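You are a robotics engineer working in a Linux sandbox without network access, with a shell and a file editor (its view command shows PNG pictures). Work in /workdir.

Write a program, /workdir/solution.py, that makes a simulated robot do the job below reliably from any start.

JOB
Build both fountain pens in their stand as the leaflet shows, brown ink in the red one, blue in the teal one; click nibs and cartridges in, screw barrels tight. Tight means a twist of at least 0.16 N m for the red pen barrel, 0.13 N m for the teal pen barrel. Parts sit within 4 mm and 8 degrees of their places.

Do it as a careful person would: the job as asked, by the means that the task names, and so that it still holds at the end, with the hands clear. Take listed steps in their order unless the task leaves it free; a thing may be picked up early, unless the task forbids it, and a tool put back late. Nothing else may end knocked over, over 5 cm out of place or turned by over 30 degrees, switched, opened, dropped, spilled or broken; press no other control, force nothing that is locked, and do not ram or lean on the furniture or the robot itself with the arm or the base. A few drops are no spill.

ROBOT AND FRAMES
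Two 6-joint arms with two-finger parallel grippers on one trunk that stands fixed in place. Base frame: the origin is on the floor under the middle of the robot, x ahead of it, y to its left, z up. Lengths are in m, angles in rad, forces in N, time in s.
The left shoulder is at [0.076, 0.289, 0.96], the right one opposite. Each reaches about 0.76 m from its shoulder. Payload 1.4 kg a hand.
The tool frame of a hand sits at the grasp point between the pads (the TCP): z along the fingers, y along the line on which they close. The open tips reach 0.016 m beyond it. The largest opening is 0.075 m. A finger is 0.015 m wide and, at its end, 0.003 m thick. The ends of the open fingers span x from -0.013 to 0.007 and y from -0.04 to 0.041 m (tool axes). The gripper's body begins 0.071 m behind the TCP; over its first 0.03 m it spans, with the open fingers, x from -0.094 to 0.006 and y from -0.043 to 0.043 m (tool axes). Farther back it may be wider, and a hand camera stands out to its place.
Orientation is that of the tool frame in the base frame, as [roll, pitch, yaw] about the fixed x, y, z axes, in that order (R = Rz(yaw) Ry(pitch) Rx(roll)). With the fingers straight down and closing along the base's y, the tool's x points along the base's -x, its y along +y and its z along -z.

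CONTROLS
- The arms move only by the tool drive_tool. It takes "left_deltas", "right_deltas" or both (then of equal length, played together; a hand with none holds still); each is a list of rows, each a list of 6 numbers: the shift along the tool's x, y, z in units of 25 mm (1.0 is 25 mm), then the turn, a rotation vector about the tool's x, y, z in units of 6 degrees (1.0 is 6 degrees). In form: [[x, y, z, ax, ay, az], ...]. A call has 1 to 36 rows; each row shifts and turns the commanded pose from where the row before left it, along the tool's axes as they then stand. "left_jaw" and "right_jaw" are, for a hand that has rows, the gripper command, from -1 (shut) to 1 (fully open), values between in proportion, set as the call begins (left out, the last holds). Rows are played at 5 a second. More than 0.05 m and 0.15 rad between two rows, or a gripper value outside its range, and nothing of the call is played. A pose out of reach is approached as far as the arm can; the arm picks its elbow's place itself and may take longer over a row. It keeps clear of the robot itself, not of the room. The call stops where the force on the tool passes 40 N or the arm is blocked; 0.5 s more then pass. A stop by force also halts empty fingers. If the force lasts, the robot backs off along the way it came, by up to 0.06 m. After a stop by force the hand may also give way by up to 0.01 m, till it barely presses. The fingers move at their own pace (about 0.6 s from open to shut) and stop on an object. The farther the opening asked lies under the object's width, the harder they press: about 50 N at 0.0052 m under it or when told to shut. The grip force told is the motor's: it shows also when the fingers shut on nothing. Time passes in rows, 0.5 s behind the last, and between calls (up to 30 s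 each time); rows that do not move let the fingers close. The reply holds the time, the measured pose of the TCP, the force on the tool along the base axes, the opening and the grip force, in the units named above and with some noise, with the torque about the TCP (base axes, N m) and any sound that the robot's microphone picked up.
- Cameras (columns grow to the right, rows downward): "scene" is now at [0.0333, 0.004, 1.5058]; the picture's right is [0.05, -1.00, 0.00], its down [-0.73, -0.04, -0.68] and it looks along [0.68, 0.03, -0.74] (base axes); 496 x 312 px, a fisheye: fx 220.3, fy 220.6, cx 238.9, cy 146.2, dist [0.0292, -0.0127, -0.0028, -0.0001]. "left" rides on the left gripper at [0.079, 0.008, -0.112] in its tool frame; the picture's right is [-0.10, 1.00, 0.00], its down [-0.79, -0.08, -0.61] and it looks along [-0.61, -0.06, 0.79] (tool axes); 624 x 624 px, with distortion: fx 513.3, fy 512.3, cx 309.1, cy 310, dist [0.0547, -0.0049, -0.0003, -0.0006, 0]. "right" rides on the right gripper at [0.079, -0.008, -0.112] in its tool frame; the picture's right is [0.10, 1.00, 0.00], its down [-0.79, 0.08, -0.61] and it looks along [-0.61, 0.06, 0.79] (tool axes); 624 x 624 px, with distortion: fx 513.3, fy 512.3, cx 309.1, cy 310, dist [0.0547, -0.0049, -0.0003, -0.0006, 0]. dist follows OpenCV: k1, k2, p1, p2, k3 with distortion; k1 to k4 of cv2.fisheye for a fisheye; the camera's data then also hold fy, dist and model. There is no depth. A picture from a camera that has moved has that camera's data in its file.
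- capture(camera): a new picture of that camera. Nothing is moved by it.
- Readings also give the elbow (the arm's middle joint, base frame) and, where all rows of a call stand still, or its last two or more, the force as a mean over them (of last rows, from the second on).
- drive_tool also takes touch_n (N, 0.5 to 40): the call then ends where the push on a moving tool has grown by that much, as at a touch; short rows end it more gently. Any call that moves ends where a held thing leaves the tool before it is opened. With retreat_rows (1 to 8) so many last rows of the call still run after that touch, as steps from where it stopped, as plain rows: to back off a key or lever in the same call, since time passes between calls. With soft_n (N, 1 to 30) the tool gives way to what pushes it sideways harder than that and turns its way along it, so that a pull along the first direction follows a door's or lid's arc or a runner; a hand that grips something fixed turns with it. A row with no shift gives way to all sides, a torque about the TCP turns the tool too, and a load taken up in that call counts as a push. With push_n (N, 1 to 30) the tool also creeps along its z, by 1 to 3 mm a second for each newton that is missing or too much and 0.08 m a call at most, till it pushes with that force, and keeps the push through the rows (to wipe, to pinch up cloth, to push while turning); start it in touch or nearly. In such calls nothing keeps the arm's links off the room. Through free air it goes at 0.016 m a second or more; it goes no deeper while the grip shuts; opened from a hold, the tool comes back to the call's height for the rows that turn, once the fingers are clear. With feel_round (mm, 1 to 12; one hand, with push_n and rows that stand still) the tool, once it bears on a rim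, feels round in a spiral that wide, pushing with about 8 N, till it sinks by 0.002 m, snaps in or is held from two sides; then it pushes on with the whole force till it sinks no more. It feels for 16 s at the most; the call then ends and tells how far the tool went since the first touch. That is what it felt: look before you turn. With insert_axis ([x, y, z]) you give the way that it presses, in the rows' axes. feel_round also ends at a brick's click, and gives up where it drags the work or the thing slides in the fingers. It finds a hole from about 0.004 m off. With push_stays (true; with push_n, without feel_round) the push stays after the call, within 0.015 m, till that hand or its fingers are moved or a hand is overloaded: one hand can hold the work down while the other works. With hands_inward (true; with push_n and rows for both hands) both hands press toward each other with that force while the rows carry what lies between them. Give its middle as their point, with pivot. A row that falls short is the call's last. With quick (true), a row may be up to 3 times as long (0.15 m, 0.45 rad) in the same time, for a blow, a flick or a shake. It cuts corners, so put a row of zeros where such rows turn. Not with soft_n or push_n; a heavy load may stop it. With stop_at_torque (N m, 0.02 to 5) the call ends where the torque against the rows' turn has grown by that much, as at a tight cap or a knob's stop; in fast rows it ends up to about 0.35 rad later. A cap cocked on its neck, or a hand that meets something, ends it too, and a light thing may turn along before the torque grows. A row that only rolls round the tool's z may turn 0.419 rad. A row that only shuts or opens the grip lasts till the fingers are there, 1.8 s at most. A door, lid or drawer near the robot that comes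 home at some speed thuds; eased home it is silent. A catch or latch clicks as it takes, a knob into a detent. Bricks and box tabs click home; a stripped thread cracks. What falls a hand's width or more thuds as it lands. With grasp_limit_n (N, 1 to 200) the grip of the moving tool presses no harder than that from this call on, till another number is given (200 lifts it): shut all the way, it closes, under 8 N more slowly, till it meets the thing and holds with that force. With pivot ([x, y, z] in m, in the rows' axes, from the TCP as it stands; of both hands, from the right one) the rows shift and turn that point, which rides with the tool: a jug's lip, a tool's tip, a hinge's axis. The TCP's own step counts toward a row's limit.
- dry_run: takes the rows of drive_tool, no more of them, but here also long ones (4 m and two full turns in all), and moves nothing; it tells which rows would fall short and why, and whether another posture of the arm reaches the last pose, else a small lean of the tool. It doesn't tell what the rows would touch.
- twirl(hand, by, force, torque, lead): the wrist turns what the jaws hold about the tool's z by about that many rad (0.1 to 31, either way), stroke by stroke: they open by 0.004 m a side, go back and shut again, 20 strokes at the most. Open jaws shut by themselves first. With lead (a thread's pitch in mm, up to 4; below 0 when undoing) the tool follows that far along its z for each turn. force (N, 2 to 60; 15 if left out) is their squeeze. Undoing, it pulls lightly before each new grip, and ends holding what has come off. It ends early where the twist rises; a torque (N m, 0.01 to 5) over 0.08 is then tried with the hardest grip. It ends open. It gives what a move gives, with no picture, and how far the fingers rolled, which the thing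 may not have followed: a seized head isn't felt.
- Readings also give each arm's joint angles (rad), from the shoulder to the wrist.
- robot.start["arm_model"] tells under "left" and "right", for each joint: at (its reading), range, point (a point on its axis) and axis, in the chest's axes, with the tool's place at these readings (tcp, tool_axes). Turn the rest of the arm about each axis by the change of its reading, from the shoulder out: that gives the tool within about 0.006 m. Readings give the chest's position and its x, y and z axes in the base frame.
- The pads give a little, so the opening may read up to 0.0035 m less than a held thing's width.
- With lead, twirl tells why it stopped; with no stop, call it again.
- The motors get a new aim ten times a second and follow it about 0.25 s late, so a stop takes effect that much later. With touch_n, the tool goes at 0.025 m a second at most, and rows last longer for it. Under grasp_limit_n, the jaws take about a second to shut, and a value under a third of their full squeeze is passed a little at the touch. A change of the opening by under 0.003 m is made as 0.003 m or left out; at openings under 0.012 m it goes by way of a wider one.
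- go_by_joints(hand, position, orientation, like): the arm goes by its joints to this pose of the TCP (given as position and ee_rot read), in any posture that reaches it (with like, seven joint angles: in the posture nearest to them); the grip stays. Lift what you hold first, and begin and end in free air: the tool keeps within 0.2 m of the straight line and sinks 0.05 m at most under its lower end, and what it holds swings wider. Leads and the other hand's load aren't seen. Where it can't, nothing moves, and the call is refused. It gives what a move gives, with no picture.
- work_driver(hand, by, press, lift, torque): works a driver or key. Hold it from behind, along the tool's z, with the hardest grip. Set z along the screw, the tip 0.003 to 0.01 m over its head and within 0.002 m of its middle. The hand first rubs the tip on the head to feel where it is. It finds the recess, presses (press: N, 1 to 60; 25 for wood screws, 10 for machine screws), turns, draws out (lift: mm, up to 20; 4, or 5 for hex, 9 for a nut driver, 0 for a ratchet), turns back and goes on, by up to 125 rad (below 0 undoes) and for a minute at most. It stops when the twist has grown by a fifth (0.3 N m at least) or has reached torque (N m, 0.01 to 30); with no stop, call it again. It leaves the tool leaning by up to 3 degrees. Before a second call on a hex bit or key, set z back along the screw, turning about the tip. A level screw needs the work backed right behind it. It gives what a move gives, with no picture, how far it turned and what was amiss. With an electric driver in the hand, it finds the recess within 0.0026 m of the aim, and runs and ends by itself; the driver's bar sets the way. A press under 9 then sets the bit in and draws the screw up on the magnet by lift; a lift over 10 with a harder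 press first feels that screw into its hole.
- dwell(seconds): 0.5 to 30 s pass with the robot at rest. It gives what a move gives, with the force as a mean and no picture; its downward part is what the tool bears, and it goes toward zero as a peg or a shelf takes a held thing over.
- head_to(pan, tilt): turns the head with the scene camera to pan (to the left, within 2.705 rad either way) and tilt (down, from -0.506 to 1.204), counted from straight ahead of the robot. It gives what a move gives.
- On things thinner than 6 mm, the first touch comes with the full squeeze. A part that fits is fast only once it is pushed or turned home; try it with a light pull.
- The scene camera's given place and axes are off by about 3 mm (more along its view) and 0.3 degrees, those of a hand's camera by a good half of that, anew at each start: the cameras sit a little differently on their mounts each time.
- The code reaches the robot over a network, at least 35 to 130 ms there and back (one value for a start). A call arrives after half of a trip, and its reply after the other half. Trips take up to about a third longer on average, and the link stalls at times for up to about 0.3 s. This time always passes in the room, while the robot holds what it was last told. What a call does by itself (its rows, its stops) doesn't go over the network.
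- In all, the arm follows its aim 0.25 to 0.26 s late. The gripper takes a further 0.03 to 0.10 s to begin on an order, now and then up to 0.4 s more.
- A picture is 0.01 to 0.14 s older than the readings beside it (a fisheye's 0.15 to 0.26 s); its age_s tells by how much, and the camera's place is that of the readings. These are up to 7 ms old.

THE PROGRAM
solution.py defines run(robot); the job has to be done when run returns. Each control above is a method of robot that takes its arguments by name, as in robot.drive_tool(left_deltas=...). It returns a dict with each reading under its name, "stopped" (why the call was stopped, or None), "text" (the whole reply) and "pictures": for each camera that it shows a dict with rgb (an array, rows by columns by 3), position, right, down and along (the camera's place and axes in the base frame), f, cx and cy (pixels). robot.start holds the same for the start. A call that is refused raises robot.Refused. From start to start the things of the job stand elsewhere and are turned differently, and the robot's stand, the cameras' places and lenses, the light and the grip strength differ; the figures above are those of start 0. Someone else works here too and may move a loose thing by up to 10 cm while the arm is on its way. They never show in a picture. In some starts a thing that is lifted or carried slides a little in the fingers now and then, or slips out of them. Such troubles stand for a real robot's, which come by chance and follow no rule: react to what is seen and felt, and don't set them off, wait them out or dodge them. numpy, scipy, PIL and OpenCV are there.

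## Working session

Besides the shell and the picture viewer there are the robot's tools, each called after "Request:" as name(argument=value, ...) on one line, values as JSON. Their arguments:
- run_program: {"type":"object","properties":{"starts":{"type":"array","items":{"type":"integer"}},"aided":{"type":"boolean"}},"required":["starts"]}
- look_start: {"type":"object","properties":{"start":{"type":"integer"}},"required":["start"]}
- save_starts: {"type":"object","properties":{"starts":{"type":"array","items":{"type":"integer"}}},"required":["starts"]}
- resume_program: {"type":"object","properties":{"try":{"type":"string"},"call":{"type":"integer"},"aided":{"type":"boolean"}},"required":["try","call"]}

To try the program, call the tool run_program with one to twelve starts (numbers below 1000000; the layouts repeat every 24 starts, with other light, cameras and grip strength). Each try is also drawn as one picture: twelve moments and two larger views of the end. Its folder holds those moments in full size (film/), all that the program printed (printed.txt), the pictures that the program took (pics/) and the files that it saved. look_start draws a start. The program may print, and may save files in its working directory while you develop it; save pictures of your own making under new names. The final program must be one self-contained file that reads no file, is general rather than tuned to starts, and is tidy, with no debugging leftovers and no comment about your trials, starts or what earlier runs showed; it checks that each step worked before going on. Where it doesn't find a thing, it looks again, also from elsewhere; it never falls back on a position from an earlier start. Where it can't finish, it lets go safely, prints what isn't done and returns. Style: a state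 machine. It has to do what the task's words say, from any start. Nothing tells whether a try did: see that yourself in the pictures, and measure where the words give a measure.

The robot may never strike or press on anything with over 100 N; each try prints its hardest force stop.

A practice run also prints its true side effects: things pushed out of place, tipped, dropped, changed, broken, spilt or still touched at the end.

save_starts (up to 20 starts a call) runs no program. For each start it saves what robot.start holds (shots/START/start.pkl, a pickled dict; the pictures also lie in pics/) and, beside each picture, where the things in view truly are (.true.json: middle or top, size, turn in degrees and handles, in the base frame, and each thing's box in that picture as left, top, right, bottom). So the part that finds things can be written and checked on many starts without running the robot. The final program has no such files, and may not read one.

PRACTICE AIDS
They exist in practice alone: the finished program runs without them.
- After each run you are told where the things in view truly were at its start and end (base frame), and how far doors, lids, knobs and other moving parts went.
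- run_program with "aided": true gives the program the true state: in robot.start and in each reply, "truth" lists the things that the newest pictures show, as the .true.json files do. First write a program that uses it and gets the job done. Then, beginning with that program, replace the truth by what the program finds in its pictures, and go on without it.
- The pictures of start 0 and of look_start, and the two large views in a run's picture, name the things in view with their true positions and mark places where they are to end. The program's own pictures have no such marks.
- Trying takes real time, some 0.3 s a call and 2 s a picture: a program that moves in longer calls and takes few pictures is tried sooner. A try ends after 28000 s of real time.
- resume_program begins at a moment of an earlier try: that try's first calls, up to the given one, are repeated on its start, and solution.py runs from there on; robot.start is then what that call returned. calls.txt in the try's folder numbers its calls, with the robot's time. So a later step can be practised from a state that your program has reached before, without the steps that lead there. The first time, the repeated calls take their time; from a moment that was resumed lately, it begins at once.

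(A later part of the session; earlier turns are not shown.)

```bash
cd /workdir/dev/src; cat c_vision.py d_world.py
```

```text
# ---------------------------------------------------------------------------------------------
# Pictures
# ---------------------------------------------------------------------------------------------

# For each colour, blobs of (colour, weight, mean, spread) over log(R/G), log(B/G) and the log of
# the brightness against that of the picture's bright parts.
COLOUR_MODEL = (
    (RED, 1.0, (1.05, 0.00, -0.55), (0.35, 0.14, 0.50)),
    (TEAL, 1.0, (-0.90, 0.00, -0.50), (0.35, 0.12, 0.50)),
    (BLUE, 1.0, (-0.25, 0.80, -0.40), (0.20, 0.30, 0.50)),
    (BROWN, 0.5, (0.62, -0.50, -0.70), (0.15, 0.20, 0.35)),
    (GOLD, 0.7, (0.22, -0.90, -0.45), (0.10, 0.30, 0.50)),
    (WOOD, 1.0, (0.30, -0.45, -0.30), (0.09, 0.13, 0.35)),
    (GREY, 1.0, (-0.02, 0.04, -0.80), (0.07, 0.09, 0.28)),
    (BLACK, 1.0, (0.00, 0.00, -1.70), (0.13, 0.15, 0.45)),
    (PALE, 2.0, (0.02, -0.08, -0.12), (0.06, 0.09, 0.22)),
)


def bilinear(image, uv):
    """The image at pixel positions of any shape; the border is repeated."""
    flat = uv.reshape(-1, 2).astype(np.float32)
    padded = np.zeros((-(-len(flat) // 1024) * 1024 + 1024, 2), np.float32)
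    padded[:len(flat)] = flat
    out = cv2.remap(image, padded.reshape(-1, 1024, 2), None, cv2.INTER_LINEAR, borderMode=cv2.BORDER_REPLICATE)
    return out.reshape(len(padded), -1)[:len(flat)].reshape(uv.shape[:-1] + image.shape[2:])


class View:
    """A picture, its lens, and for each pixel how likely it shows each colour."""

    def __init__(self, camera, picture):
        self.camera = camera
        self.fisheye = picture.get("model") == "fisheye"
        self.image = cv2.GaussianBlur(picture["rgb"].astype(np.float32), (0, 0), 0.4 if self.fisheye else 0.7)
        self.size = np.array(self.image.shape[1::-1])
        axes = np.array([picture["right"], picture["down"], picture["along"]], float).T
        self.given = Pose(Rotation.from_matrix(axes).as_matrix(), picture["position"])
        self.focal = np.array([picture["f"], picture.get("fy", picture["f"])], float)
        self.middle = np.array([picture["cx"], picture["cy"]], float)
        self.dist = np.array(picture["dist"], float)
        self.features = self.colour_features()
        self.likely = self.classify()
        self.blurred = {}

    def colour_features(self):
        log = np.log(self.image + 10)
        bright = log.max(2)
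        rg, bg = log[..., 0] - log[..., 1], log[..., 2] - log[..., 1]
        plain = (np.abs(rg) < 0.2) & (np.abs(bg + 0.05) < 0.27)
        level = np.percentile(bright[plain], 88) if plain.any() else bright.max()
        pale = plain & (bright > level - 0.3)
        cast = (np.median(rg[pale]) - 0.02, np.median(bg[pale]) + 0.06) if pale.any() else (0, 0)
        return np.dstack([rg - cast[0], bg - cast[1], bright - level]).astype(np.float32)

    def classify(self):
        likely = np.zeros((PALE + 1,) + self.image.shape[:2], np.float32)
        planes = cv2.split(self.features)
        for colour, weight, mean, spread in COLOUR_MODEL:
            square = sum(((plane - np.float32(m)) / np.float32(s)) ** 2 for plane, m, s in zip(planes, mean, spread))
            likely[colour] += np.float32(weight / np.prod(spread)) / (1 + square / 8) ** 5
        return likely / likely.sum(0)

    def colour_map(self, colour, blur=0):
        if blur and (colour, blur) not in self.blurred:
            self.blurred[colour, blur] = cv2.GaussianBlur(self.likely[colour], (0, 0), blur)
        return self.blurred[colour, blur] if blur else self.likely[colour]

    def shows(self, colours, uv, blur=0):
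        """How likely each pixel shows its colour; the colours go with the last index but one of uv."""
        out = np.zeros(uv.shape[:-1], np.float32)
        for colour in np.unique(colours[colours >= 0]):
            these = colours == colour
            out[..., these] = bilinear(self.colour_map(colour, blur), uv[..., these, :])
        return out

    def pixels(self, points):
        """Pixel positions of points in the camera's frame."""
        z = np.maximum(points[..., 2], 1e-3)
        x, y, k = points[..., 0] / z, points[..., 1] / z, self.dist
        r2 = x * x + y * y
        if self.fisheye:
            r = np.sqrt(r2) + 1e-12
            t = np.arctan(r)
            gain = t * (1 + t ** 2 * (k[0] + t ** 2 * (k[1] + t ** 2 * (k[2] + t ** 2 * k[3])))) / r
            u, v = x * gain, y * gain
        else:
            r2 = np.minimum(r2, 2)
            gain = 1 + r2 * (k[0] + r2 * (k[1] + r2 * k[4]))
            u = x * gain + 2 * k[2] * x * y + k[3] * (r2 + 2 * x * x)
            v = y * gain + 2 * k[3] * x * y + k[2] * (r2 + 2 * y * y)
        return np.stack([u, v], -1) * self.focal + self.middle

    def rays(self, uv):
        """Directions, in the camera's frame, of pixel positions."""
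        K = np.array([[self.focal[0], 0, self.middle[0]], [0, self.focal[1], self.middle[1]], [0, 0, 1]])
        undistort = cv2.fisheye.undistortPoints if self.fisheye else cv2.undistortPoints
        xy = undistort(np.asarray(uv, float).reshape(-1, 1, 2), K, self.dist).reshape(-1, 2)
        return unit(np.c_[xy, np.ones(len(xy))])

    def inside(self, uv, border=3):
        return ((uv > border) & (uv < self.size - 1 - border)).all(-1)

    def edge_score(self, edges, uv, reach, blur=0):
        """From -1 to 1: how well the colours on both sides of each edge are the expected ones."""
        before, behind = uv - reach * edges.normal, uv + reach * edges.normal
        inner = self.shows(edges.inner, before, blur) - self.shows(edges.inner, behind, blur)
        outer = self.shows(edges.outer, behind, blur) - self.shows(edges.outer, before, blur)
        return np.where(edges.outer >= 0, (inner + outer) / 2, inner)

    def find_edges(self, edges, width):
        """How far along its normal each edge lies in the picture, and whether it was found."""
        offsets = np.arange(-width - 0.5, width + 0.6, 0.5)
        uv = edges.uv + offsets[:, None, None] * edges.normal
        step = norm(bilinear(self.image, uv + 0.75 * edges.normal) - bilinear(self.image, uv - 0.75 * edges.normal))
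        fits = self.edge_score(edges, uv, edges.reach)
        peak = (step[1:-1] >= step[:-2]) & (step[1:-1] >= step[2:])
        worth = peak * np.sqrt(step[1:-1]) * (fits[1:-1] + 0.1) * (1 - 0.4 * (offsets[1:-1, None] / width) ** 2)
        i, k = worth.argmax(0) + 1, np.arange(len(edges.uv))
        a, b, c = step[i - 1, k], step[i, k], step[i + 1, k]
        shift = offsets[i] + 0.25 * np.clip((a - c) / np.minimum(a - 2 * b + c, -1e-6), -2, 2)
        return shift, (worth.max(0) > 0) & (fits[i, k] > 0.12) & (b > 6)


# ---------------------------------------------------------------------------------------------
# The filter: where the things and the hands truly are
# ---------------------------------------------------------------------------------------------

TABLE = 0.74
JOINT_PLAY = np.array([0.16, 0.12, 0.15, 0.25, 0.25, 0.35]) * DEG


class Thing:
    """A shape at a pose in its parent's frame: another thing, a hand, or the room (None)."""

    def __init__(self, name, shape, colour=None):
        self.name, self.shape, self.colour = name, shape, colour
        self.parent = self.local = self.slot = None
        self.pivot = np.zeros(3)


class ArmErrors:
    """Joint offsets, passing play, sag under gravity, backlash, and the camera's shift on its mount."""

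    OFFSET, PLAY, SAG, LASH, MOUNT = slice(0, 6), slice(6, 12), slice(12, 18), slice(18, 24), slice(24, 27)
    SIGMA = np.r_[np.array([1.2, 1.2, 1.5, 2.5, 2.5, 2.5]) * DEG, JOINT_PLAY,
                  np.array([0.01, 1.5, 2.5, 5, 5, 5]) * DEG, np.full(6, 0.25 * DEG), np.full(3, 2.2 * MM)]

    def __init__(self, hand, mount, slot):
        self.hand, self.mount, self.slot = hand, mount, slot
        self.values = np.zeros(len(self.SIGMA))
        self.q = None
        self.lash = 0.0
        self.gap = 0.075
        self.mount_known = False

    def effect(self, q):
        """The matrix that turns the error values into errors of the joint angles."""
        tool, points, axes = arm_chain(self.hand, q)
        lever = np.cross(axes, tool @ [-0.04, 0, -0.1] - points) @ -UP
        side = np.tanh(lever / 0.015)
        side[0] = self.lash
        return np.hstack([np.eye(6), np.eye(6), np.diag(lever), np.diag(side), np.zeros((6, 3))])

    def true_joints(self, q):
        return q + self.effect(q) @ self.values

    def read_joints(self, pose):
        """The joint readings at which the tool truly has this pose, or None."""
        true = inverse(self.hand, pose)
        if true is None:
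            return None
        q = true - self.effect(true) @ self.values
        return true - self.effect(q) @ self.values


class Edges:
    """Edge samples: pixel positions, normals, the colours expected on both sides, and derivatives."""

    FIELDS = ("uv", "normal", "inner", "outer", "owner", "motion", "point")

    def __init__(self, reach, **fields):
        self.reach = reach
        self.__dict__.update(fields)

    def where(self, keep):
        return Edges(self.reach, **{name: getattr(self, name)[keep] for name in self.FIELDS})

    def __len__(self):
        return len(self.uv)


class World:
    def __init__(self, mounts):
        n = len(ArmErrors.SIGMA)
        self.arms = {hand: ArmErrors(hand, mounts[hand], slice(i * n, (i + 1) * n)) for i, hand in enumerate(HANDS)}
        self.head = Thing("head", None)
        self.head.local, self.head.slot = Pose(), slice(2 * n, 2 * n + 6)
        self.cov = np.diag(np.r_[ArmErrors.SIGMA, ArmErrors.SIGMA, [0.3 * DEG] * 3, [3 * MM] * 3] ** 2)
        self.things = []
        self.scenery = []
        self.random = np.random.default_rng(0)

    # Bookkeeping

    def put(self, thing, parent, local, turn, shift, pivot=0.0):
        """Sets a thing's pose afresh; its doubts are about the parent's axes, at a height on its own axis."""
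        if thing.slot is None:
            thing.slot = slice(len(self.cov), len(self.cov) + 6)
            self.cov = np.pad(self.cov, (0, 6))
        if thing not in self.things:
            self.things.append(thing)
        thing.parent, thing.local, thing.pivot = parent, local, pivot * UP
        self.cov[thing.slot, :] = self.cov[:, thing.slot] = 0
        self.doubt(thing, turn, shift)

    def doubt(self, thing, turn, shift):
        self.cov[thing.slot, thing.slot] += np.diag(np.r_[turn * np.ones(3), shift * np.ones(3)] ** 2 + 1e-12)

    def hand_over(self, thing, parent, pivot=None):
        """Gives a thing another parent, keeping its pose and what is known about it."""
        pose, frame = self.pose(thing), self.pose(parent)
        twist = self.twist(thing) - self.twist(parent)
        if pivot is not None:
            thing.pivot = pivot * UP
        change = np.eye(len(self.cov))
        change[thing.slot] = np.vstack([frame.R.T @ twist[:3],
                                        frame.R.T @ (twist[3:] - skew(pose @ thing.pivot) @ twist[:3])])
        self.cov = change @ self.cov @ change.T + 1e-14 * np.eye(len(self.cov))
        thing.parent, thing.local = parent, frame.inv() @ pose

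    def constrain(self, thing, height, direction, value, sigma):
        """Tells the filter where a point of a thing's axis lies along a direction of its parent."""
        point = thing.local.along(height)
        h = np.zeros(len(self.cov))
        h[thing.slot] = np.r_[np.cross(point - thing.local @ thing.pivot, direction), direction]
        self.measure(h, value - point @ direction, sigma)

    def measure(self, h, surprise, sigma):
        gain = self.cov @ h / (h @ self.cov @ h + sigma ** 2)
        self.cov = self.cov - np.outer(gain, h @ self.cov)
        self.correct(gain * surprise)

    def forget(self, thing):
        if thing in self.things:
            self.things.remove(thing)
        thing.parent = thing.local = None

    def children(self, parent):
        return [thing for thing in self.things if thing.parent is parent]

    def family(self, thing):
        return [thing] + [member for child in self.children(thing) for member in self.family(child)]

    def joints_read(self, hand, q):
        """Takes in new joint readings; the play is drawn anew as the joints travel."""
        arm = self.arms[hand]
        if arm.q is not None:
            travel = q - arm.q
            arm.lash = np.clip(arm.lash - travel[0] / (0.15 * DEG), -1, 1)
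            self.shake(hand, np.abs(travel) / (6 * DEG) + norm(travel) / (40 * DEG))
        arm.q = q

    def shake(self, hand, amount):
        arm = self.arms[hand]
        keep = np.exp(-amount * np.ones(6))
        index = arm.slot.start + np.arange(6, 12)
        arm.values[arm.PLAY] *= keep
        self.cov[index, :] *= keep[:, None]
        self.cov[:, index] *= keep
        self.cov[index, index] += JOINT_PLAY ** 2 * (1 - keep ** 2)

    def correct(self, delta):
        for arm in self.arms.values():
            arm.values += delta[arm.slot]
        for thing in self.things + [self.head]:
            d = delta[thing.slot]
            thing.local = thing.local.turned(rot_vec(d[:3]), thing.local @ thing.pivot).shifted(d[3:])

    def snapshot(self):
        return ([arm.values.copy() for arm in self.arms.values()],
                [(thing, thing.local) for thing in self.things + [self.head]], self.cov.copy())

    def restore(self, snapshot):
        values, locals_, cov = snapshot
        self.cov = np.pad(cov, (0, len(self.cov) - len(cov)))
        for arm, value in zip(self.arms.values(), values):
            arm.values = value.copy()
        for thing, local in locals_:
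            thing.local = local

    # Poses, and how they change with the filter's values: rows of spin, then speed at the origin

    def tool(self, hand):
        arm = self.arms[hand]
        return forward(hand, arm.true_joints(arm.q))

    def pose(self, frame):
        if frame is None:
            return Pose()
        if isinstance(frame, str):
            return self.tool(frame)
        return self.pose(frame.parent) @ frame.local

    def twist(self, frame):
        if frame is None:
            return np.zeros((6, len(self.cov)))
        if isinstance(frame, str):
            arm = self.arms[frame]
            out = np.zeros((6, len(self.cov)))
            J = jacobian(frame, arm.true_joints(arm.q), np.zeros(3))
            out[:, arm.slot] = np.vstack([J[3:], J[:3]]) @ arm.effect(arm.q)
            return out
        out = self.twist(frame.parent)
        R = self.pose(frame.parent).R
        out[:, frame.slot] = np.block([[R, np.zeros((3, 3))], [skew(self.pose(frame) @ frame.pivot) @ R, R]])
        return out

    def eye(self, view):
        """The true pose of a picture's camera."""
        if view.camera == "scene":
            return view.given @ self.head.local
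        arm = self.arms[view.camera]
        return self.tool(view.camera) @ arm.mount.shifted(arm.values[arm.MOUNT])

    def eye_twist(self, view):
        if view.camera == "scene":
            out, R = np.zeros((6, len(self.cov))), view.given.R
            out[:, self.head.slot] = np.block([[R, np.zeros((3, 3))], [skew(view.given.p) @ R, R]])
            return out
        arm = self.arms[view.camera]
        out = self.twist(view.camera)
        out[3:, arm.slot][:, arm.MOUNT] = self.tool(view.camera).R
        return out

    def spread(self, frame, other, point):
        """Covariance of a point of one frame against another frame."""
        twist = self.twist(frame) - self.twist(other)
        J = twist[3:] - skew(point) @ twist[:3]
        return J @ self.cov @ J.T

    # Seeing

    def solids(self, camera, without=None):
        solids = [(thing.shape, self.pose(thing)) for thing in self.things] + self.scenery
        for hand, arm in self.arms.items():
            if hand != without:
                solids += hand_solids(self.tool(hand), arm.gap, with_camera=hand != camera)
        return solids

    def sight_fingers(self, view):
        """Finds a hand camera's shift on its mount from the outline of the open fingers."""
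        arm = self.arms[view.camera]
        if arm.mount_known or arm.gap < 0.05:
            return
        sides = np.diff(FINGER_OUTLINE, axis=0)
        points = np.vstack([FINGER_OUTLINE[:-1] + (i + 0.5) / 12 * sides for i in range(12)]) + arm.gap / 2 * EY
        ahead = points + 0.01 * np.tile(sides, (12, 1))
        points, ahead = (arm.mount.inv() @ np.vstack([p, p * [1, -1, 1]]) for p in (points, ahead))
        outward = unit(view.pixels(ahead) - view.pixels(points)) @ [[0, -1], [1, 0]]
        outward[len(outward) // 2:] *= -1
        brightness = np.log(view.image.sum(2) + 30)
        shift = np.zeros(3)
        for reach, step, count in ((2.5, 0.7, 7), (1.2, 0.25, 3), (0.8, 0.1, 3)):
            grid = np.array(list(itertools.product(range(-count, count + 1), repeat=3)))
            tries = shift + grid * step * MM * [1, 1, 2]
            uv = view.pixels(points - tries[:, None])
            contrast = np.tanh(bilinear(brightness, uv + reach * outward) - bilinear(brightness, uv - reach * outward))
            best = contrast.mean(1).argmax()
            shift = tries[best]
        arm.mount_known = (contrast[best] > 0.08).reshape(2, -1).mean(1).min() > 0.7
        if arm.mount_known:
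            for direction, value, sigma in zip(arm.mount.R.T, shift, (0.2, 0.3, 0.5)):
                h = np.zeros(len(self.cov))
                h[arm.slot][arm.MOUNT] = direction
                self.measure(h, value - direction @ arm.values[arm.MOUNT], sigma * MM)

    def edges(self, view, things):
        """The edges of these things that the picture should show."""
        eye, eye_twist = self.eye(view), self.eye_twist(view)
        reach = 1.5 if view.fisheye else 2.5
        parts = []
        for thing in things:
            pose = eye.inv() @ self.pose(thing)
            distance = norm(pose @ thing.shape.centre)
            points, tangents = thing.shape.edges(pose.inv().p, 2 * reach * distance / view.focal[0])
            parts.append((pose @ points, tangents @ pose.R.T, np.full(len(points), self.things.index(thing))))
        points, tangents, owner = (np.concatenate(column) for column in zip(*parts))
        uv = view.pixels(points)
        seen = view.inside(uv, 4) & (points[:, 2] > 0.03)
        points, tangents, owner, uv = points[seen], tangents[seen], owner[seen], uv[seen]
        normal = unit(view.pixels(points + 1e-5 * tangents) - uv) @ [[0, 1], [-1, 0]]
        inner = outer = np.zeros(0, int)
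        keep = np.zeros(0, bool)
        if len(uv):
            probes = uv + np.array([-reach, reach, -0.3, 0.3, -3 * reach, 3 * reach])[:, None, None] * normal
            found = cast_all(self.solids(view.camera), eye.p, view.rays(probes) @ eye.R.T)
            depth, colour, index = (a.reshape(6, -1) for a in found)
            own = (index[2:4] == owner) & (np.abs(depth[2:4] - norm(points)) < 2.5 * MM + 0.008 * norm(points))
            first = own[0] & ((depth[0] <= depth[1]) | ~own[1])
            inner, outer = np.where(first, colour[0], colour[1]), np.where(first, colour[1], colour[0])
            normal = np.where(first[:, None], normal, -normal)
            blocked = ((colour == HIDDEN) & (depth < norm(points) + 3 * MM)).any(0)
            keep = own.any(0) & ~blocked & (inner >= 0) & (inner != outer)
            keep &= (colour[0] == colour[2]) & (colour[1] == colour[3]) & (depth.min(0) > norm(points) - 0.03)
        slope = np.stack([view.pixels(points + 1e-6 * e) - uv for e in np.eye(3)], -1) / 1e-6 @ eye.R.T
        points = eye @ points
        motion = np.concatenate([np.cross(points[:, None], slope), slope], -1)
        edges = Edges(reach, uv=uv, normal=normal, inner=inner, outer=outer, owner=owner, motion=motion, point=points)
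        edges = edges.where(keep)
        twists = {i: self.twist(self.things[i]) - eye_twist for i in np.unique(edges.owner)}
        motion = np.zeros((len(edges), 2, len(self.cov)))
        for i, twist in twists.items():
            motion[edges.owner == i] = edges.motion[edges.owner == i] @ twist
        edges.motion = motion
        return edges

    def doubt_in_pixels(self, edges):
        some = edges.motion[::max(1, len(edges) // 20)].reshape(-1, len(self.cov))
        return np.sqrt(((some @ self.cov) * some).sum(1).max())

    def search(self, view, edges):
        """The change of the filter's values, within their doubt, that best lays the edges on their colours."""
        edges = edges.where(slice(None, None, max(1, len(edges) // 160)))
        root = np.linalg.cholesky(self.cov + 1e-16 * np.eye(len(self.cov)))
        moves, sizes, ways = np.linalg.svd(edges.motion.reshape(-1, len(root)) @ root, full_matrices=False)
        k = int(np.clip((sizes / np.sqrt(len(edges)) > 0.7).sum(), 2, 7))
        moves = moves[:, :k] * sizes[:k]
        mean, cov = np.zeros(k), 1.8 * np.eye(k)
        for turn in range(11):
            tries = self.random.multivariate_normal(mean, cov, 1200 if turn == 0 else 300)
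            wander = np.sqrt(((moves @ cov) * moves).sum(1).mean())
            blur = 8 if wander > 25 else 4 if wander > 8 else 2 if wander > 3 else 1
            uv = edges.uv + (tries @ moves.T).reshape(len(tries), -1, 2)
            score = (view.edge_score(edges, uv, max(edges.reach, 1.2 * blur), blur) * view.inside(uv, 0)).mean(1)
            best = tries[np.argsort(0.002 * (tries ** 2).sum(1) - score)[:20]]
            mean, cov = best.mean(0), 0.75 * np.cov(best.T) + 0.25 * cov
        return root @ ways[:k].T @ mean

    def refine(self, view, things, delta, widths):
        """Iterated Kalman update on the things' edges, begun `delta` away from the prior."""
        self.correct(delta)
        n = len(self.cov)
        root = np.linalg.cholesky(self.cov + 1e-16 * np.eye(n))
        normal_matrix = None
        for width in widths:
            edges = self.edges(view, things)
            if len(edges) < 6:
                break
            shift, found = view.find_edges(edges, width)
            owners, group, counts = np.unique(edges.owner, return_inverse=True, return_counts=True)
            H = np.einsum("ik,ikj->ij", edges.normal, edges.motion)
            # Besides, each thing's edges may be a little too wide, and shifted, in each picture.
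            member = np.eye(len(owners))[group]
            A = np.hstack([H @ root, 0.3 * member, 0.1 * member * edges.normal[:, :1], 0.1 * member * edges.normal[:, 1:]])
            target = shift + H @ delta
            precision = found / (0.45 ** 2 * np.maximum(1, counts[group] / 50))
            miss = shift
            for _ in range(4):
                weight = precision / (1 + (miss / max(0.6, width / 4)) ** 2) ** 2
                normal_matrix = A.T @ (A * weight[:, None]) + np.eye(A.shape[1])
                solution = np.linalg.solve(normal_matrix, A.T @ (weight * target))
                miss = target - A @ solution
            self.correct(root @ solution[:n] - delta)
            delta = root @ solution[:n]
        if normal_matrix is None:
            return self.cov
        return root @ np.linalg.inv(normal_matrix)[:n, :n] @ root.T

    def agreement(self, view, things):
        """For each thing: how many of its edge samples should show, and what share of them does."""
        edges = self.edges(view, things)
        shift, found = view.find_edges(edges, 2.0) if len(edges) else (np.zeros(0), np.zeros(0, bool))
        good = found & (np.abs(shift) < 1.3)
        result = {}
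        for thing in things:
            these = edges.owner == self.things.index(thing)
            result[thing] = (int(these.sum()), float(good[these].mean()) if these.any() else 0.0)
        return result

    def observe(self, view):
        """Fits all things in view. Gives, for each that should show, whether it does."""
        before = self.snapshot()
        prior = self.cov
        everything = self.edges(view, self.things)
        counts = np.bincount(everything.owner, minlength=len(self.things))
        order = sorted(self.things, key=lambda thing: -counts[self.things.index(thing)])
        accepted, seen = [], {}
        for thing in order:
            if counts[self.things.index(thing)] < 8:
                continue
            edges = self.edges(view, [thing])
            if len(edges) < 14:
                continue
            seen[thing] = self.fit(view, thing, edges)
            if seen[thing]:
                accepted.append(thing)
        if accepted:
            delta = self.change_since(before)
            self.restore(before)
            self.cov = prior
            self.cov = self.refine(view, accepted, delta, (2.5, 2))
        return seen

    def fit(self, view, thing, edges):
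        """Fits one thing: first where it is expected, then by a search within its doubt."""
        start = self.snapshot()
        doubt = self.doubt_in_pixels(edges)
        best = (0.0, None)
        for attempt in range(3):
            if attempt == 0 and doubt > 12:
                continue
            delta = self.search(view, edges) if attempt else np.zeros(len(self.cov))
            self.cov = self.refine(view, [thing], delta, (6, 4, 2.5) if doubt > 1.5 else (3, 2))
            count, share = self.agreement(view, [thing])[thing]
            share *= min(1, count / (0.6 * len(edges)))
            if share > best[0]:
                best = (share, self.snapshot())
            self.restore(start)
            if share > 0.72 or doubt < 2:
                break
        thing.share = best[0]
        if best[0] < 0.5:
            return False
        self.restore(best[1])
        return True

    def adopt(self, view, thing, pose, turn, shift):
        """Takes in a thing that was just spotted at about this pose; False if its edges don't bear that out."""
        start = self.snapshot()
        self.put(thing, None, pose, turn, shift, thing.shape.centre[2])
        self.cov = self.refine(view, [thing], np.zeros(len(self.cov)), (9, 6, 4, 2.5))
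        count, thing.share = self.agreement(view, [thing])[thing]
        if count >= 10 and thing.share > 0.35:
            return True
        self.forget(thing)
        self.restore(start)
        return False

    def change_since(self, snapshot):
        delta = np.zeros(len(self.cov))
        for arm, value in zip(self.arms.values(), snapshot[0]):
            delta[arm.slot] = arm.values - value
        for thing, local in snapshot[1]:
            delta[thing.slot] = np.r_[vec_of(thing.local.R @ local.R.T), thing.local @ thing.pivot - local @ thing.pivot]
        return delta
```

```bash
cd /workdir/dev/src; cat e_rig.py f_plan.py g_find.py h_grips.py
```

```text
# ---------------------------------------------------------------------------------------------
# Driving the arms
# ---------------------------------------------------------------------------------------------

STIFFNESS = np.array([80.0, 80.0, 80.0, 10.0, 10.0, 10.0])
FRICTION_BAND = np.array([0.3, 1.5, 1.0, 1.05, 0.82, 0.8]) * DEG
JOINT_SCATTER = np.array([0.06, 0.1, 0.16, 0.3, 0.12, 0.2]) * DEG
TRUST = np.array([0.7, 0.7, 0.6, 0.3, 0.5, 0.3])
FULL_GAP = 0.075
REST_ROW = [0.0] * 6


class Servo:
    """One arm's commanded joints. A joint moves only once its aim leads it by enough to beat its
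    friction; that lead is learnt for both ways."""

    def __init__(self, hand, q):
        self.hand, self.aim = hand, q.copy()
        self.forth, self.back = FRICTION_BAND.copy(), -FRICTION_BAND

    def lead(self, way):
        return np.where(way > 0, self.forth, np.where(way < 0, self.back, (self.forth + self.back) / 2))

    def aims_along(self, q, path):
        """Aims that draw the joints from q through the path, and the way that each joint goes last."""
        lead, way, aims = self.aim - q, np.zeros(6), []
        for goal in path:
            moving = np.abs(goal - q) > 0.015 * DEG
            way = np.where(moving, np.sign(goal - q), way)
            wanted = np.where(moving, self.lead(way), lead)
            if not aims and np.abs(wanted - lead).max() > 0.3 * DEG:
                aims.append(q + lead + 0.9 * (wanted - lead))
            q, lead = np.where(moving, goal, q), wanted
            aims.append(q + lead)
        return aims, way

    def learn(self, before, after, way):
        lead = self.aim - after
        stuck = np.abs(after - before) < 0.03 * DEG
        change = np.where(way == 0, 0, lead + way * stuck * 0.04 * DEG - self.lead(way)) * np.where(stuck, 1, TRUST)
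        shared = np.clip(norm(after - before) / (8 * DEG), 0, 1)
        self.forth = self.forth + change * np.where(way > 0, 1, shared)
        self.back = self.back + change * np.where(way < 0, 1, shared)
        width = np.clip(self.forth - self.back, 1.2 * FRICTION_BAND, 3.2 * FRICTION_BAND)
        self.forth, self.back = (np.where(way < 0, self.back + width, self.forth),
                                 np.where(way < 0, self.back, self.forth - width))

    def rows(self, aims):
        """The rows of drive_tool that lead through these aims."""
        rows = []
        for aim in aims:
            aim = np.clip(aim, JOINT_LOW + 0.02, JOINT_HIGH - 0.01)
            start, end = forward(self.hand, self.aim), forward(self.hand, aim)
            count = int(max(norm(end.p - start.p) / 0.035, np.abs(aim - self.aim).sum() / 0.14)) + 1
            for share in np.arange(1, count + 1) / count:
                end = forward(self.hand, self.aim + share * (aim - self.aim))
                step = start.inv() @ end
                rows.append(np.r_[step.p / 0.025, vec_of(step.R) / (6 * DEG)].tolist())
                start = end
            self.aim = aim
        return rows


class Rig:
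    """The robot, kept in step with the filter."""

    def __init__(self, robot):
        self.robot = robot
        start = robot.start
        pictures = {hand: start["pictures"].get(hand) or robot.capture(camera=hand)["pictures"][hand] for hand in HANDS}
        views = [View(hand, pictures[hand]) for hand in HANDS]
        self.world = World({view.camera: self.read_pose(start, view.camera).inv() @ view.given for view in views})
        self.reply = None
        self.take(start)
        for view in views:
            self.world.sight_fingers(view)
        self.servos = {hand: Servo(hand, self.joints(hand)) for hand in HANDS}

    @staticmethod
    def read_pose(reply, hand):
        return Pose(Rotation.from_euler("xyz", reply[hand + "_ee_rot"]).as_matrix(), reply[hand + "_position"])

    def joints(self, hand):
        return self.world.arms[hand].q

    def gap(self, hand):
        return self.world.arms[hand].gap

    def take(self, reply):
        self.reply = reply
        for hand in HANDS:
            self.take_joints(hand, np.delete(reply[hand + "_joint angles"], 2), self.read_pose(reply, hand))
            self.world.arms[hand].gap = reply[hand + "_finger_gap"]
        return reply

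    def take_joints(self, hand, q, pose):
        """The joint angles are told coarsely; the tool's pose refines them."""
        tool = forward(hand, q)
        weight = np.array([6, 6, 6, 1, 1, 1])
        J = jacobian(hand, q, tool.p) * weight[:, None]
        left = np.r_[pose.p - tool.p, vec_of(pose.R @ tool.R.T)] * weight
        self.world.joints_read(hand, q + np.linalg.solve(J.T @ J + 0.1 * np.eye(6), J.T @ left))

    def picture(self, camera):
        view = View(camera, self.robot.capture(camera=camera)["pictures"][camera])
        if camera in HANDS:
            self.take_joints(camera, self.joints(camera), view.given @ self.world.arms[camera].mount.inv())
            self.world.sight_fingers(view)
        return view

    def send(self, hand, aims, rest=1, **options):
        """Plays the aims; False if the robot stopped them."""
        servo = self.servos[hand]
        rows = servo.rows(aims) + [REST_ROW] * rest
        for first in range(0, len(rows), 36):
            reply = self.take(self.robot.drive_tool(**{hand + "_deltas": rows[first:first + 36]}, **options))
            if reply["stopped"]:
                print(f"The {hand} arm was stopped: {reply['stopped']}")
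                servo.aim = self.joints(hand) + servo.lead(np.zeros(6))
                return False
        return True

    def follow(self, hand, path, free=True, **options):
        """Draws the joint readings through the path; in free air the friction is learnt on the way."""
        servo, before = self.servos[hand], self.joints(hand)
        aims, way = servo.aims_along(before, path)
        done = self.send(hand, aims, **options)
        if done and free:
            servo.learn(before, self.joints(hand), way)
        return done

    def line(self, hand, goal, step=0.008):
        """Joint readings along the straight way to a true tool pose, or None."""
        start = self.world.tool(hand)
        count = int(max(norm(goal.p - start.p), 0.1 * norm(vec_of(start.R.T @ goal.R))) / step) + 1
        path = [self.world.arms[hand].read_joints(start.toward(goal, (i + 1) / count)) for i in range(count)]
        return None if any(q is None for q in path) else path

    def miss(self, hand, goal, point):
        """The shift of a point in the tool's frame, and the turn, that are left to the goal."""
        tool = self.world.tool(hand)
        return goal @ point - tool @ point, vec_of(goal.R @ tool.R.T)

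    def settle(self, hand, goal, point=(0, 0, 0), tolerance=MM, slack=(UP, 1.0), tries=6):
        """Brings a point of the tool to its place in the goal pose; along the direction in `slack` it may
        be that many times further off. Each joint that moves adds its own scatter, so as few move as will do."""
        direction, times = slack
        weight = np.diag([1, 1, 1, 0.04, 0.04, 0.04])
        weight[:3, :3] -= (1 - 1 / times) * np.outer(direction, direction)
        for attempt in range(tries + 1):
            wanted = weight @ np.concatenate(self.miss(hand, goal, point))
            if norm(wanted) < tolerance * (1 + 0.08 * attempt) or attempt == tries:
                return norm(wanted) < 2.5 * tolerance
            q, arm = self.joints(hand), self.world.arms[hand]
            J = weight @ jacobian(hand, arm.true_joints(q), self.world.tool(hand) @ point)
            used = np.array(list(itertools.product((0, 1), repeat=6))[1:])
            normal = J.T @ J * used[:, None] * used[..., None] + 1e-6 * np.eye(6)
            steps = np.linalg.solve(normal, (J.T @ wanted * used)[..., None])[..., 0]
            cost = norm(steps @ J.T - wanted) ** 2 + used @ (norm(J.T) * JOINT_SCATTER) ** 2
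            if not self.follow(hand, [q + steps[cost.argmin()]], rest=2):
                return False

    def wiggle(self, hand, goal, point, axis, force, radius, rounds=1):
        """Circles the tool round the goal pose while it bears on a point with a force along the axis."""
        arm, servo = self.world.arms[hand], self.servos[hand]
        across = unit(np.cross(axis, goal.R[:, 1]))
        angles = np.arange(8 * rounds + 1) * np.pi / 4
        offsets = [radius * (np.cos(a) * across + np.sin(a) * np.cross(axis, across)) for a in angles]
        path = [arm.read_joints(goal.shifted(offset)) for offset in offsets + [np.zeros(3)]]
        if any(q is None for q in path):
            return False
        load = self.load_lead(hand, path[-1], point, force * axis)
        aims = servo.aims_along(self.joints(hand), path)[0]
        return self.send(hand, [aim + load for aim in aims[-len(path):]])

    def jaw(self, hand, gap, force=200):
        options = {hand + "_jaw": float(np.clip(2 * gap / FULL_GAP - 1, -1, 1)), "grasp_limit_n": force}
        self.send(hand, [], rest=6 if force < 200 else 3, **options)

    def travel(self, hand, goal, margin=0.02):
        """Goes round everything to a true tool pose, or to joint readings; False if there is no way."""
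        q = self.world.arms[hand].read_joints(goal) if isinstance(goal, Pose) else goal
        route = None if q is None else plan_route(Room(self.world, hand), q, self.gap(hand), margin)
        return route is not None and self.follow(hand, route)

    def slide(self, hand, goal, **options):
        path = self.line(hand, goal)
        return path is not None and self.follow(hand, path, **options)

    def load_lead(self, hand, q, point, force, torque=(0, 0, 0)):
        """How far the aims must lead for the tool to bear on a point of it with a force and a torque."""
        true = self.world.arms[hand].true_joints(q)
        return jacobian(hand, true, forward(hand, true) @ point).T @ np.r_[force, torque] / STIFFNESS
# ---------------------------------------------------------------------------------------------
# Keeping clear
# ---------------------------------------------------------------------------------------------

FINGER_WIRE = np.unique(np.vstack([piece.wire(0.02) for piece in FINGERS[1]]).round(5), axis=0)
BODY_WIRE = np.vstack([piece.wire(0.04) for piece in PALM + CAMERA_BODY])
HAND_BALLS = np.array([(0, 0, -5, 22), (-12, 0, -30, 35), (-15, 0, -68, 52), (-65, 0, -68, 52),
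                       (-48, 0, -120, 44), (30, 0, -121, 22), (87, 0, -123, 32)]) * MM
LEVER_DOUBT = 0.035


def arm_balls(hand, q):
    """Balls around the forearm and the wrist."""
    _, points, axes = arm_chain(hand, q)
    forearm = np.linspace(points[2], points[3], 6)
    motor = points[4] + np.outer([0, 0.04, 0.07], SIDE[hand] * axes[4])
    return np.vstack([forearm, motor]), np.r_[np.full(6, 0.045), np.full(3, 0.036)]


class Room:
    """What one hand has to keep clear of. Its fingers and its load may touch the things in `touching`."""

    def __init__(self, world, hand, touching=(), without_other_arm=False, on_table=False):
        self.world, self.hand, self.on_table = world, hand, on_table
        carried = [thing for part in world.things if part.parent == hand for thing in world.family(part)]
        self.load = [(thing.shape, world.tool(hand).inv() @ world.pose(thing)) for thing in carried]
        self.solids = [(thing.shape, world.pose(thing), thing in touching)
                       for thing in world.things if thing not in carried]
        self.solids += [(shape, pose, False) for shape, pose in world.scenery]
        balls = [(pose @ shape.balls()[0], shape.balls()[1], np.full(len(shape.balls()[1]), touch))
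                 for shape, pose, touch in self.solids]
        self.other = (np.zeros((0, 3)), np.zeros(0))
        if not without_other_arm:
            other = world.arms[OTHER[hand]]
            centres, radii = arm_balls(other.hand, other.true_joints(other.q))
            self.other = (np.vstack([centres, world.tool(other.hand) @ HAND_BALLS[:, :3]]),
                          np.r_[radii, HAND_BALLS[:, 3]] + 0.008)
        balls.append((*self.other, np.zeros(len(self.other[1]), bool)))
        self.centres, self.radii, self.touch = (np.concatenate(column) for column in zip(*balls))

    def clearance(self, tools, gap, load=None, most=0.06):
        """The least room around the hand at each pose, less an allowance far from the fingertips."""
        R, p = np.array([tool.R for tool in tools]), np.array([tool.p for tool in tools])
        fingers = FINGER_WIRE + [0, gap / 2, 0]
        own = np.vstack([fingers, fingers * [1, -1, 1], BODY_WIRE])
        points = own @ R.transpose(0, 2, 1) + p[:, None]
        if self.on_table:
            points[:, own[:, 2] > -0.02, 2] = np.maximum(points[:, own[:, 2] > -0.02, 2], TABLE + 0.018)
        room = self.outside(points, LEVER_DOUBT * norm(own), False)

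        middle = p + R @ [0, 0, -0.09]
        near = norm(self.centres - np.clip(self.centres, middle.min(0), middle.max(0))) < 0.15 + most + self.radii
        if near.any():
            local = (self.centres[near] - p[:, None]) @ R
            size = self.radii[near] + LEVER_DOUBT * norm(local)
            for piece in PALM + CAMERA_BODY:
                room = np.minimum(room, (piece.distance(local) - size).min(1))
            local[..., 1] = np.abs(local[..., 1]) - gap / 2
            for piece in FINGERS[1]:
                room = np.minimum(room, (piece.distance(local) - size + self.touch[near]).min(1))

        for shape, pose in self.load if load is None else load:
            centres = (pose @ shape.balls()[0]) @ R.transpose(0, 2, 1) + p[:, None]
            room = np.minimum(room, self.outside(centres, shape.balls()[1], True))
        return np.minimum(room, most)

    def outside(self, points, radii, is_load):
        """For each set of balls, how far it is from the table, the big things and, for a load, the parts."""
        room = points[..., 2] - TABLE + (is_load and self.on_table)
        for shape, pose, touch in self.solids:
            if not touch if is_load else isinstance(shape, Convex):
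                room = np.minimum(room, shape.distance(pose.inv() @ points))
        return (room - radii).min(1)

    def arm_clearance(self, q):
        """The room around the forearm and the wrist, for true joint angles."""
        centres, radii = arm_balls(self.hand, q)
        room = self.outside(centres[None], radii, False)[0]
        if len(self.other[1]):
            room = min(room, (norm(centres[:, None] - self.other[0]) - radii[:, None] - self.other[1]).min())
        return room

    def path_clearance(self, path, gap):
        """The room at each of these joint readings."""
        true = [self.world.arms[self.hand].true_joints(q) for q in path]
        return np.minimum(self.clearance([forward(self.hand, q) for q in true], gap),
                          [self.arm_clearance(q) for q in true])


def joint_line(start, end, step=0.05):
    count = int(np.abs((end - start) * [1, 1, 1, 0.6, 0.6, 0.4]).sum() / step) + 1
    return list(np.linspace(start, end, count + 1)[1:])


def plan_route(room, goal, gap, margin=0.02):
    """Joint readings that lead to the goal readings with room to spare, or None."""
    world, hand = room.world, room.hand
    start = world.arms[hand].q
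    ends = [forward(hand, start), forward(hand, goal)]
    end_room = room.path_clearance([start, goal], gap)

    def free(a, b):
        path = joint_line(a, b, 0.035)
        tools = [forward(hand, q) for q in path]
        allowed = margin
        for end, given in zip(ends, end_room):
            away = np.array([norm(tool.p - end.p) + 0.1 * norm(vec_of(tool.R.T @ end.R)) for tool in tools])
            allowed = np.minimum(allowed, given - MM + 0.15 * away)
        return (room.path_clearance(path, gap) >= allowed).all()

    def raised(end, height):
        return inverse(hand, end.shifted(height * UP + 0.4 * height * unit(arm_base(hand) - end.p) * [1, 1, 0]))

    def detours():
        yield []
        for height in (0.03, 0.06, 0.1, 0.15):
            a, b = (raised(end, height) for end in ends)
            yield from ([a], [b], [a, b])
        for _ in range(60):
            a, b = (inverse(hand, end.shifted(world.random.uniform([-0.08, -0.08, 0], [0.03, 0.08, 0.15])))
                    for end in ends)
            yield [a, b]
            yield [a, parked(hand), b]

    for vias in detours():
        corners = [start] + vias + [goal]
        legs = list(zip(corners, corners[1:]))
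        if all(joint_margin(q) > 0.03 for q in vias) and all(free(a, b) for a, b in legs):
            return [q for a, b in legs for q in joint_line(a, b, 0.09)]
    return None


def parked(hand):
    return inverse(hand, Pose(tool_axes(0, 10 * DEG), [0.27, 0.42 * SIDE[hand], 1.0]))


def rate_poses(room, options, gap, load=None, need=3 * MM):
    """Scores lists of true tool poses by their worst joint margin and room: 0 is just fit, 1 is ample."""
    arm = room.world.arms[room.hand]
    scores = np.full(len(options), -np.inf)
    for i, tools in enumerate(options):
        if all(joint_margin(inverse(room.hand, tool)) > 0 for tool in tools):
            scores[i] = (min(joint_margin(arm.read_joints(tool)) for tool in tools) - 0.07) / 0.16
    fit = np.flatnonzero(scores > 0)
    if len(fit):
        clear = room.clearance([tool for i in fit for tool in options[i]], gap, load, most=0.03)
        scores[fit] = np.minimum(scores[fit], (clear.reshape(len(fit), -1).min(1) - need) / (10 * MM))
    for i in np.flatnonzero(scores > 0):
        scores[i] = min(scores[i], room.arm_clearance(inverse(room.hand, options[i][0])) / 0.02)
    return np.where(scores > 0, np.minimum(scores, 1) + 0.05 * np.minimum(scores, 2), -np.inf)


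def viewpoints(world, hand, targets, merit, distances=(0.2, 0.25, 0.32), margin=0.02):
    """Tool poses from which the hand's camera sees the target points, the best first.
    `merit` rates the camera's line of sight."""
    middle = np.mean(targets, axis=0)
    mount = world.arms[hand].mount
    sight = mount.R @ unit([0, -0.22, 1])
    tools, scores = [], []
    for heading, tilt, distance in itertools.product(range(-135, 136, 15), (-10, 5, 20, 35, 48), distances):
        R = tool_axes(heading * DEG, tilt * DEG)
        tools.append(Pose(R, middle - R @ (mount.p + distance * sight)))
        scores.append(merit(R @ sight) - 4 * distance)
    scores = scores + 0.5 * rate_poses(Room(world, hand), [[tool] for tool in tools], FULL_GAP, need=margin)
    solids = world.solids(hand, without=hand)
    for i in np.argsort(-scores)[:40]:
        eye = tools[i] @ mount.p
        depth = cast_all(solids, eye, unit(targets - eye))[0]
        scores[i] += 10 - 3 * np.mean(depth < norm(targets - eye) - 0.02)
    return [tools[i] for i in np.argsort(-scores)[:40] if np.isfinite(scores[i])]
# ---------------------------------------------------------------------------------------------
# Finding things
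# ---------------------------------------------------------------------------------------------


def lying_pose(point, height, direction):
    """A part that lies level with this height of its axis at the point; its own x points down."""
    axis = np.array([np.cos(direction), np.sin(direction), 0])
    return Pose(np.array([-UP, np.cross(axis, -UP), axis]).T, point - height * axis)


def likeness(view, eye, shape, poses):
    """For each pose, how much more the part's colours show on it than beside it."""
    z = np.linspace(4 * MM, shape.length - 2 * MM, 14)
    radius, colours = shape.radius_at(z), shape.colour_at(z)
    axes = np.array([pose.axis for pose in poses])[:, None]
    on = np.array([pose.p for pose in poses])[:, None] + z[:, None] * axes
    across = unit(np.cross(on - eye.p, axes))
    pixel = norm(on - eye.p)[..., None] / view.focal[0]
    beside = across * (radius[:, None] + np.maximum(3 * MM, 1.6 * pixel))

    def shown(points):
        uv = view.pixels(eye.inv() @ points)
        dark = (colours == BLACK) | (colours == HIDDEN)
        return view.shows(np.where(dark, BLACK, colours), uv) + dark * view.shows(np.full(len(z), GREY), uv)

    return (shown(on) - (shown(on + beside) + shown(on - beside)) / 2).mean(1)


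def spot_lying(world, view, part):
    """The likeliest pose of a part that lies on the table or on a block, and its likeness."""
    eye, shape = world.eye(view), part.shape
    mask = (view.likely[part.colour] > 0.4).astype(np.uint8)
    count, _, stats, middles = cv2.connectedComponentsWithStats(mask)
    solids = [(solid, pose) for solid, pose in world.solids(view.camera) if solid is not shape]
    z = np.linspace(0, shape.length, 63)
    height = z[shape.colour_at(z) == part.colour].mean()
    best = (0.0, None)
    for i in 1 + np.argsort(-stats[1:, cv2.CC_STAT_AREA])[:25]:
        ray = eye.R @ view.rays(middles[i])[0]
        depth, colour, index = (a[0] for a in cast_all(solids, eye.p, ray[None]))
        if ray[2] > -0.1 or colour == part.colour or colour == HIDDEN:
            continue
        levels = [TABLE] + ([TABLE + solids[index][0].height] if index >= 0 and colour in (WOOD, GREY) else [])
        for level in levels:
            distance = (level + shape.radius - eye.p[2]) / ray[2]
            area = stats[i, cv2.CC_STAT_AREA] * (distance / view.focal[0]) ** 2
            if distance > min(depth + 0.02, 1.3) or not 0.08 < area / shape.area_of(part.colour) < 4:
                continue
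            poses = [lying_pose(eye.p + distance * ray, height + shift, direction)
                     for direction in np.arange(0, 360, 5) * DEG for shift in np.array([-6, -3, 0, 3, 6]) * MM]
            scores = likeness(view, eye, shape, poses)
            if scores.max() > best[0]:
                best = (scores.max(), poses[scores.argmax()])
    return best
# ---------------------------------------------------------------------------------------------
# Grips
# ---------------------------------------------------------------------------------------------

FINGERTIP = mirrored([(7, 0, 16), (7, 2.8, 16), (-5, 0, 16), (-5, 2.8, 16)], 1)


def is_lying(pose):
    return abs(pose.axis[2]) < 0.5


def trued(pose):
    """The same round part with its x down if it lies, or ahead if it stands."""
    across = unit(np.cross(pose.axis, -UP if is_lying(pose) else EX))
    return Pose(np.array([np.cross(across, pose.axis), across, pose.axis]).T, pose.p)


class Grip:
    """The fingers on a part: `tilt` is the angle between them and its axis, `spin` their way round it,
    and the axis passes between the pads at this height of the part, `pad` beyond the TCP."""

    def __init__(self, hand, tilt, spin, height, pad=0.0):
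        self.hand, self.tilt, self.spin, self.height, self.pad = hand, tilt, spin, height, pad

    def tool(self, part_pose, back=0.0):
        on_part = Pose(tool_axes(self.spin, self.tilt), self.height * UP) @ Pose(p=-(self.pad + back) * UP)
        return trued(part_pose) @ on_part

    def spun(self, spin):
        return Grip(self.hand, self.tilt, spin, self.height, self.pad)

    def part_in_tool(self):
        return self.tool(Pose()).inv()


def lying_grip(hand, tilt, lean, height, radius):
    """A grip whose shut fingertips end just over the table, or None if they would hardly pass the axis."""
    grip = Grip(hand, tilt, lean + (np.pi if tilt < 0 else 0), height)
    tool = grip.tool(lying_pose(np.zeros(3), 0, 0))
    tips = FINGERTIP + [0, radius, 0]
    lowest = (tool @ np.vstack([tips, tips * [1, -1, 1]]))[:, 2].min()
    grip.pad = max(2 * MM, (lowest + radius - 0.7 * MM) / tool.axis[2])
    return grip if grip.pad < 15 * MM - 0.3 * radius else None
```

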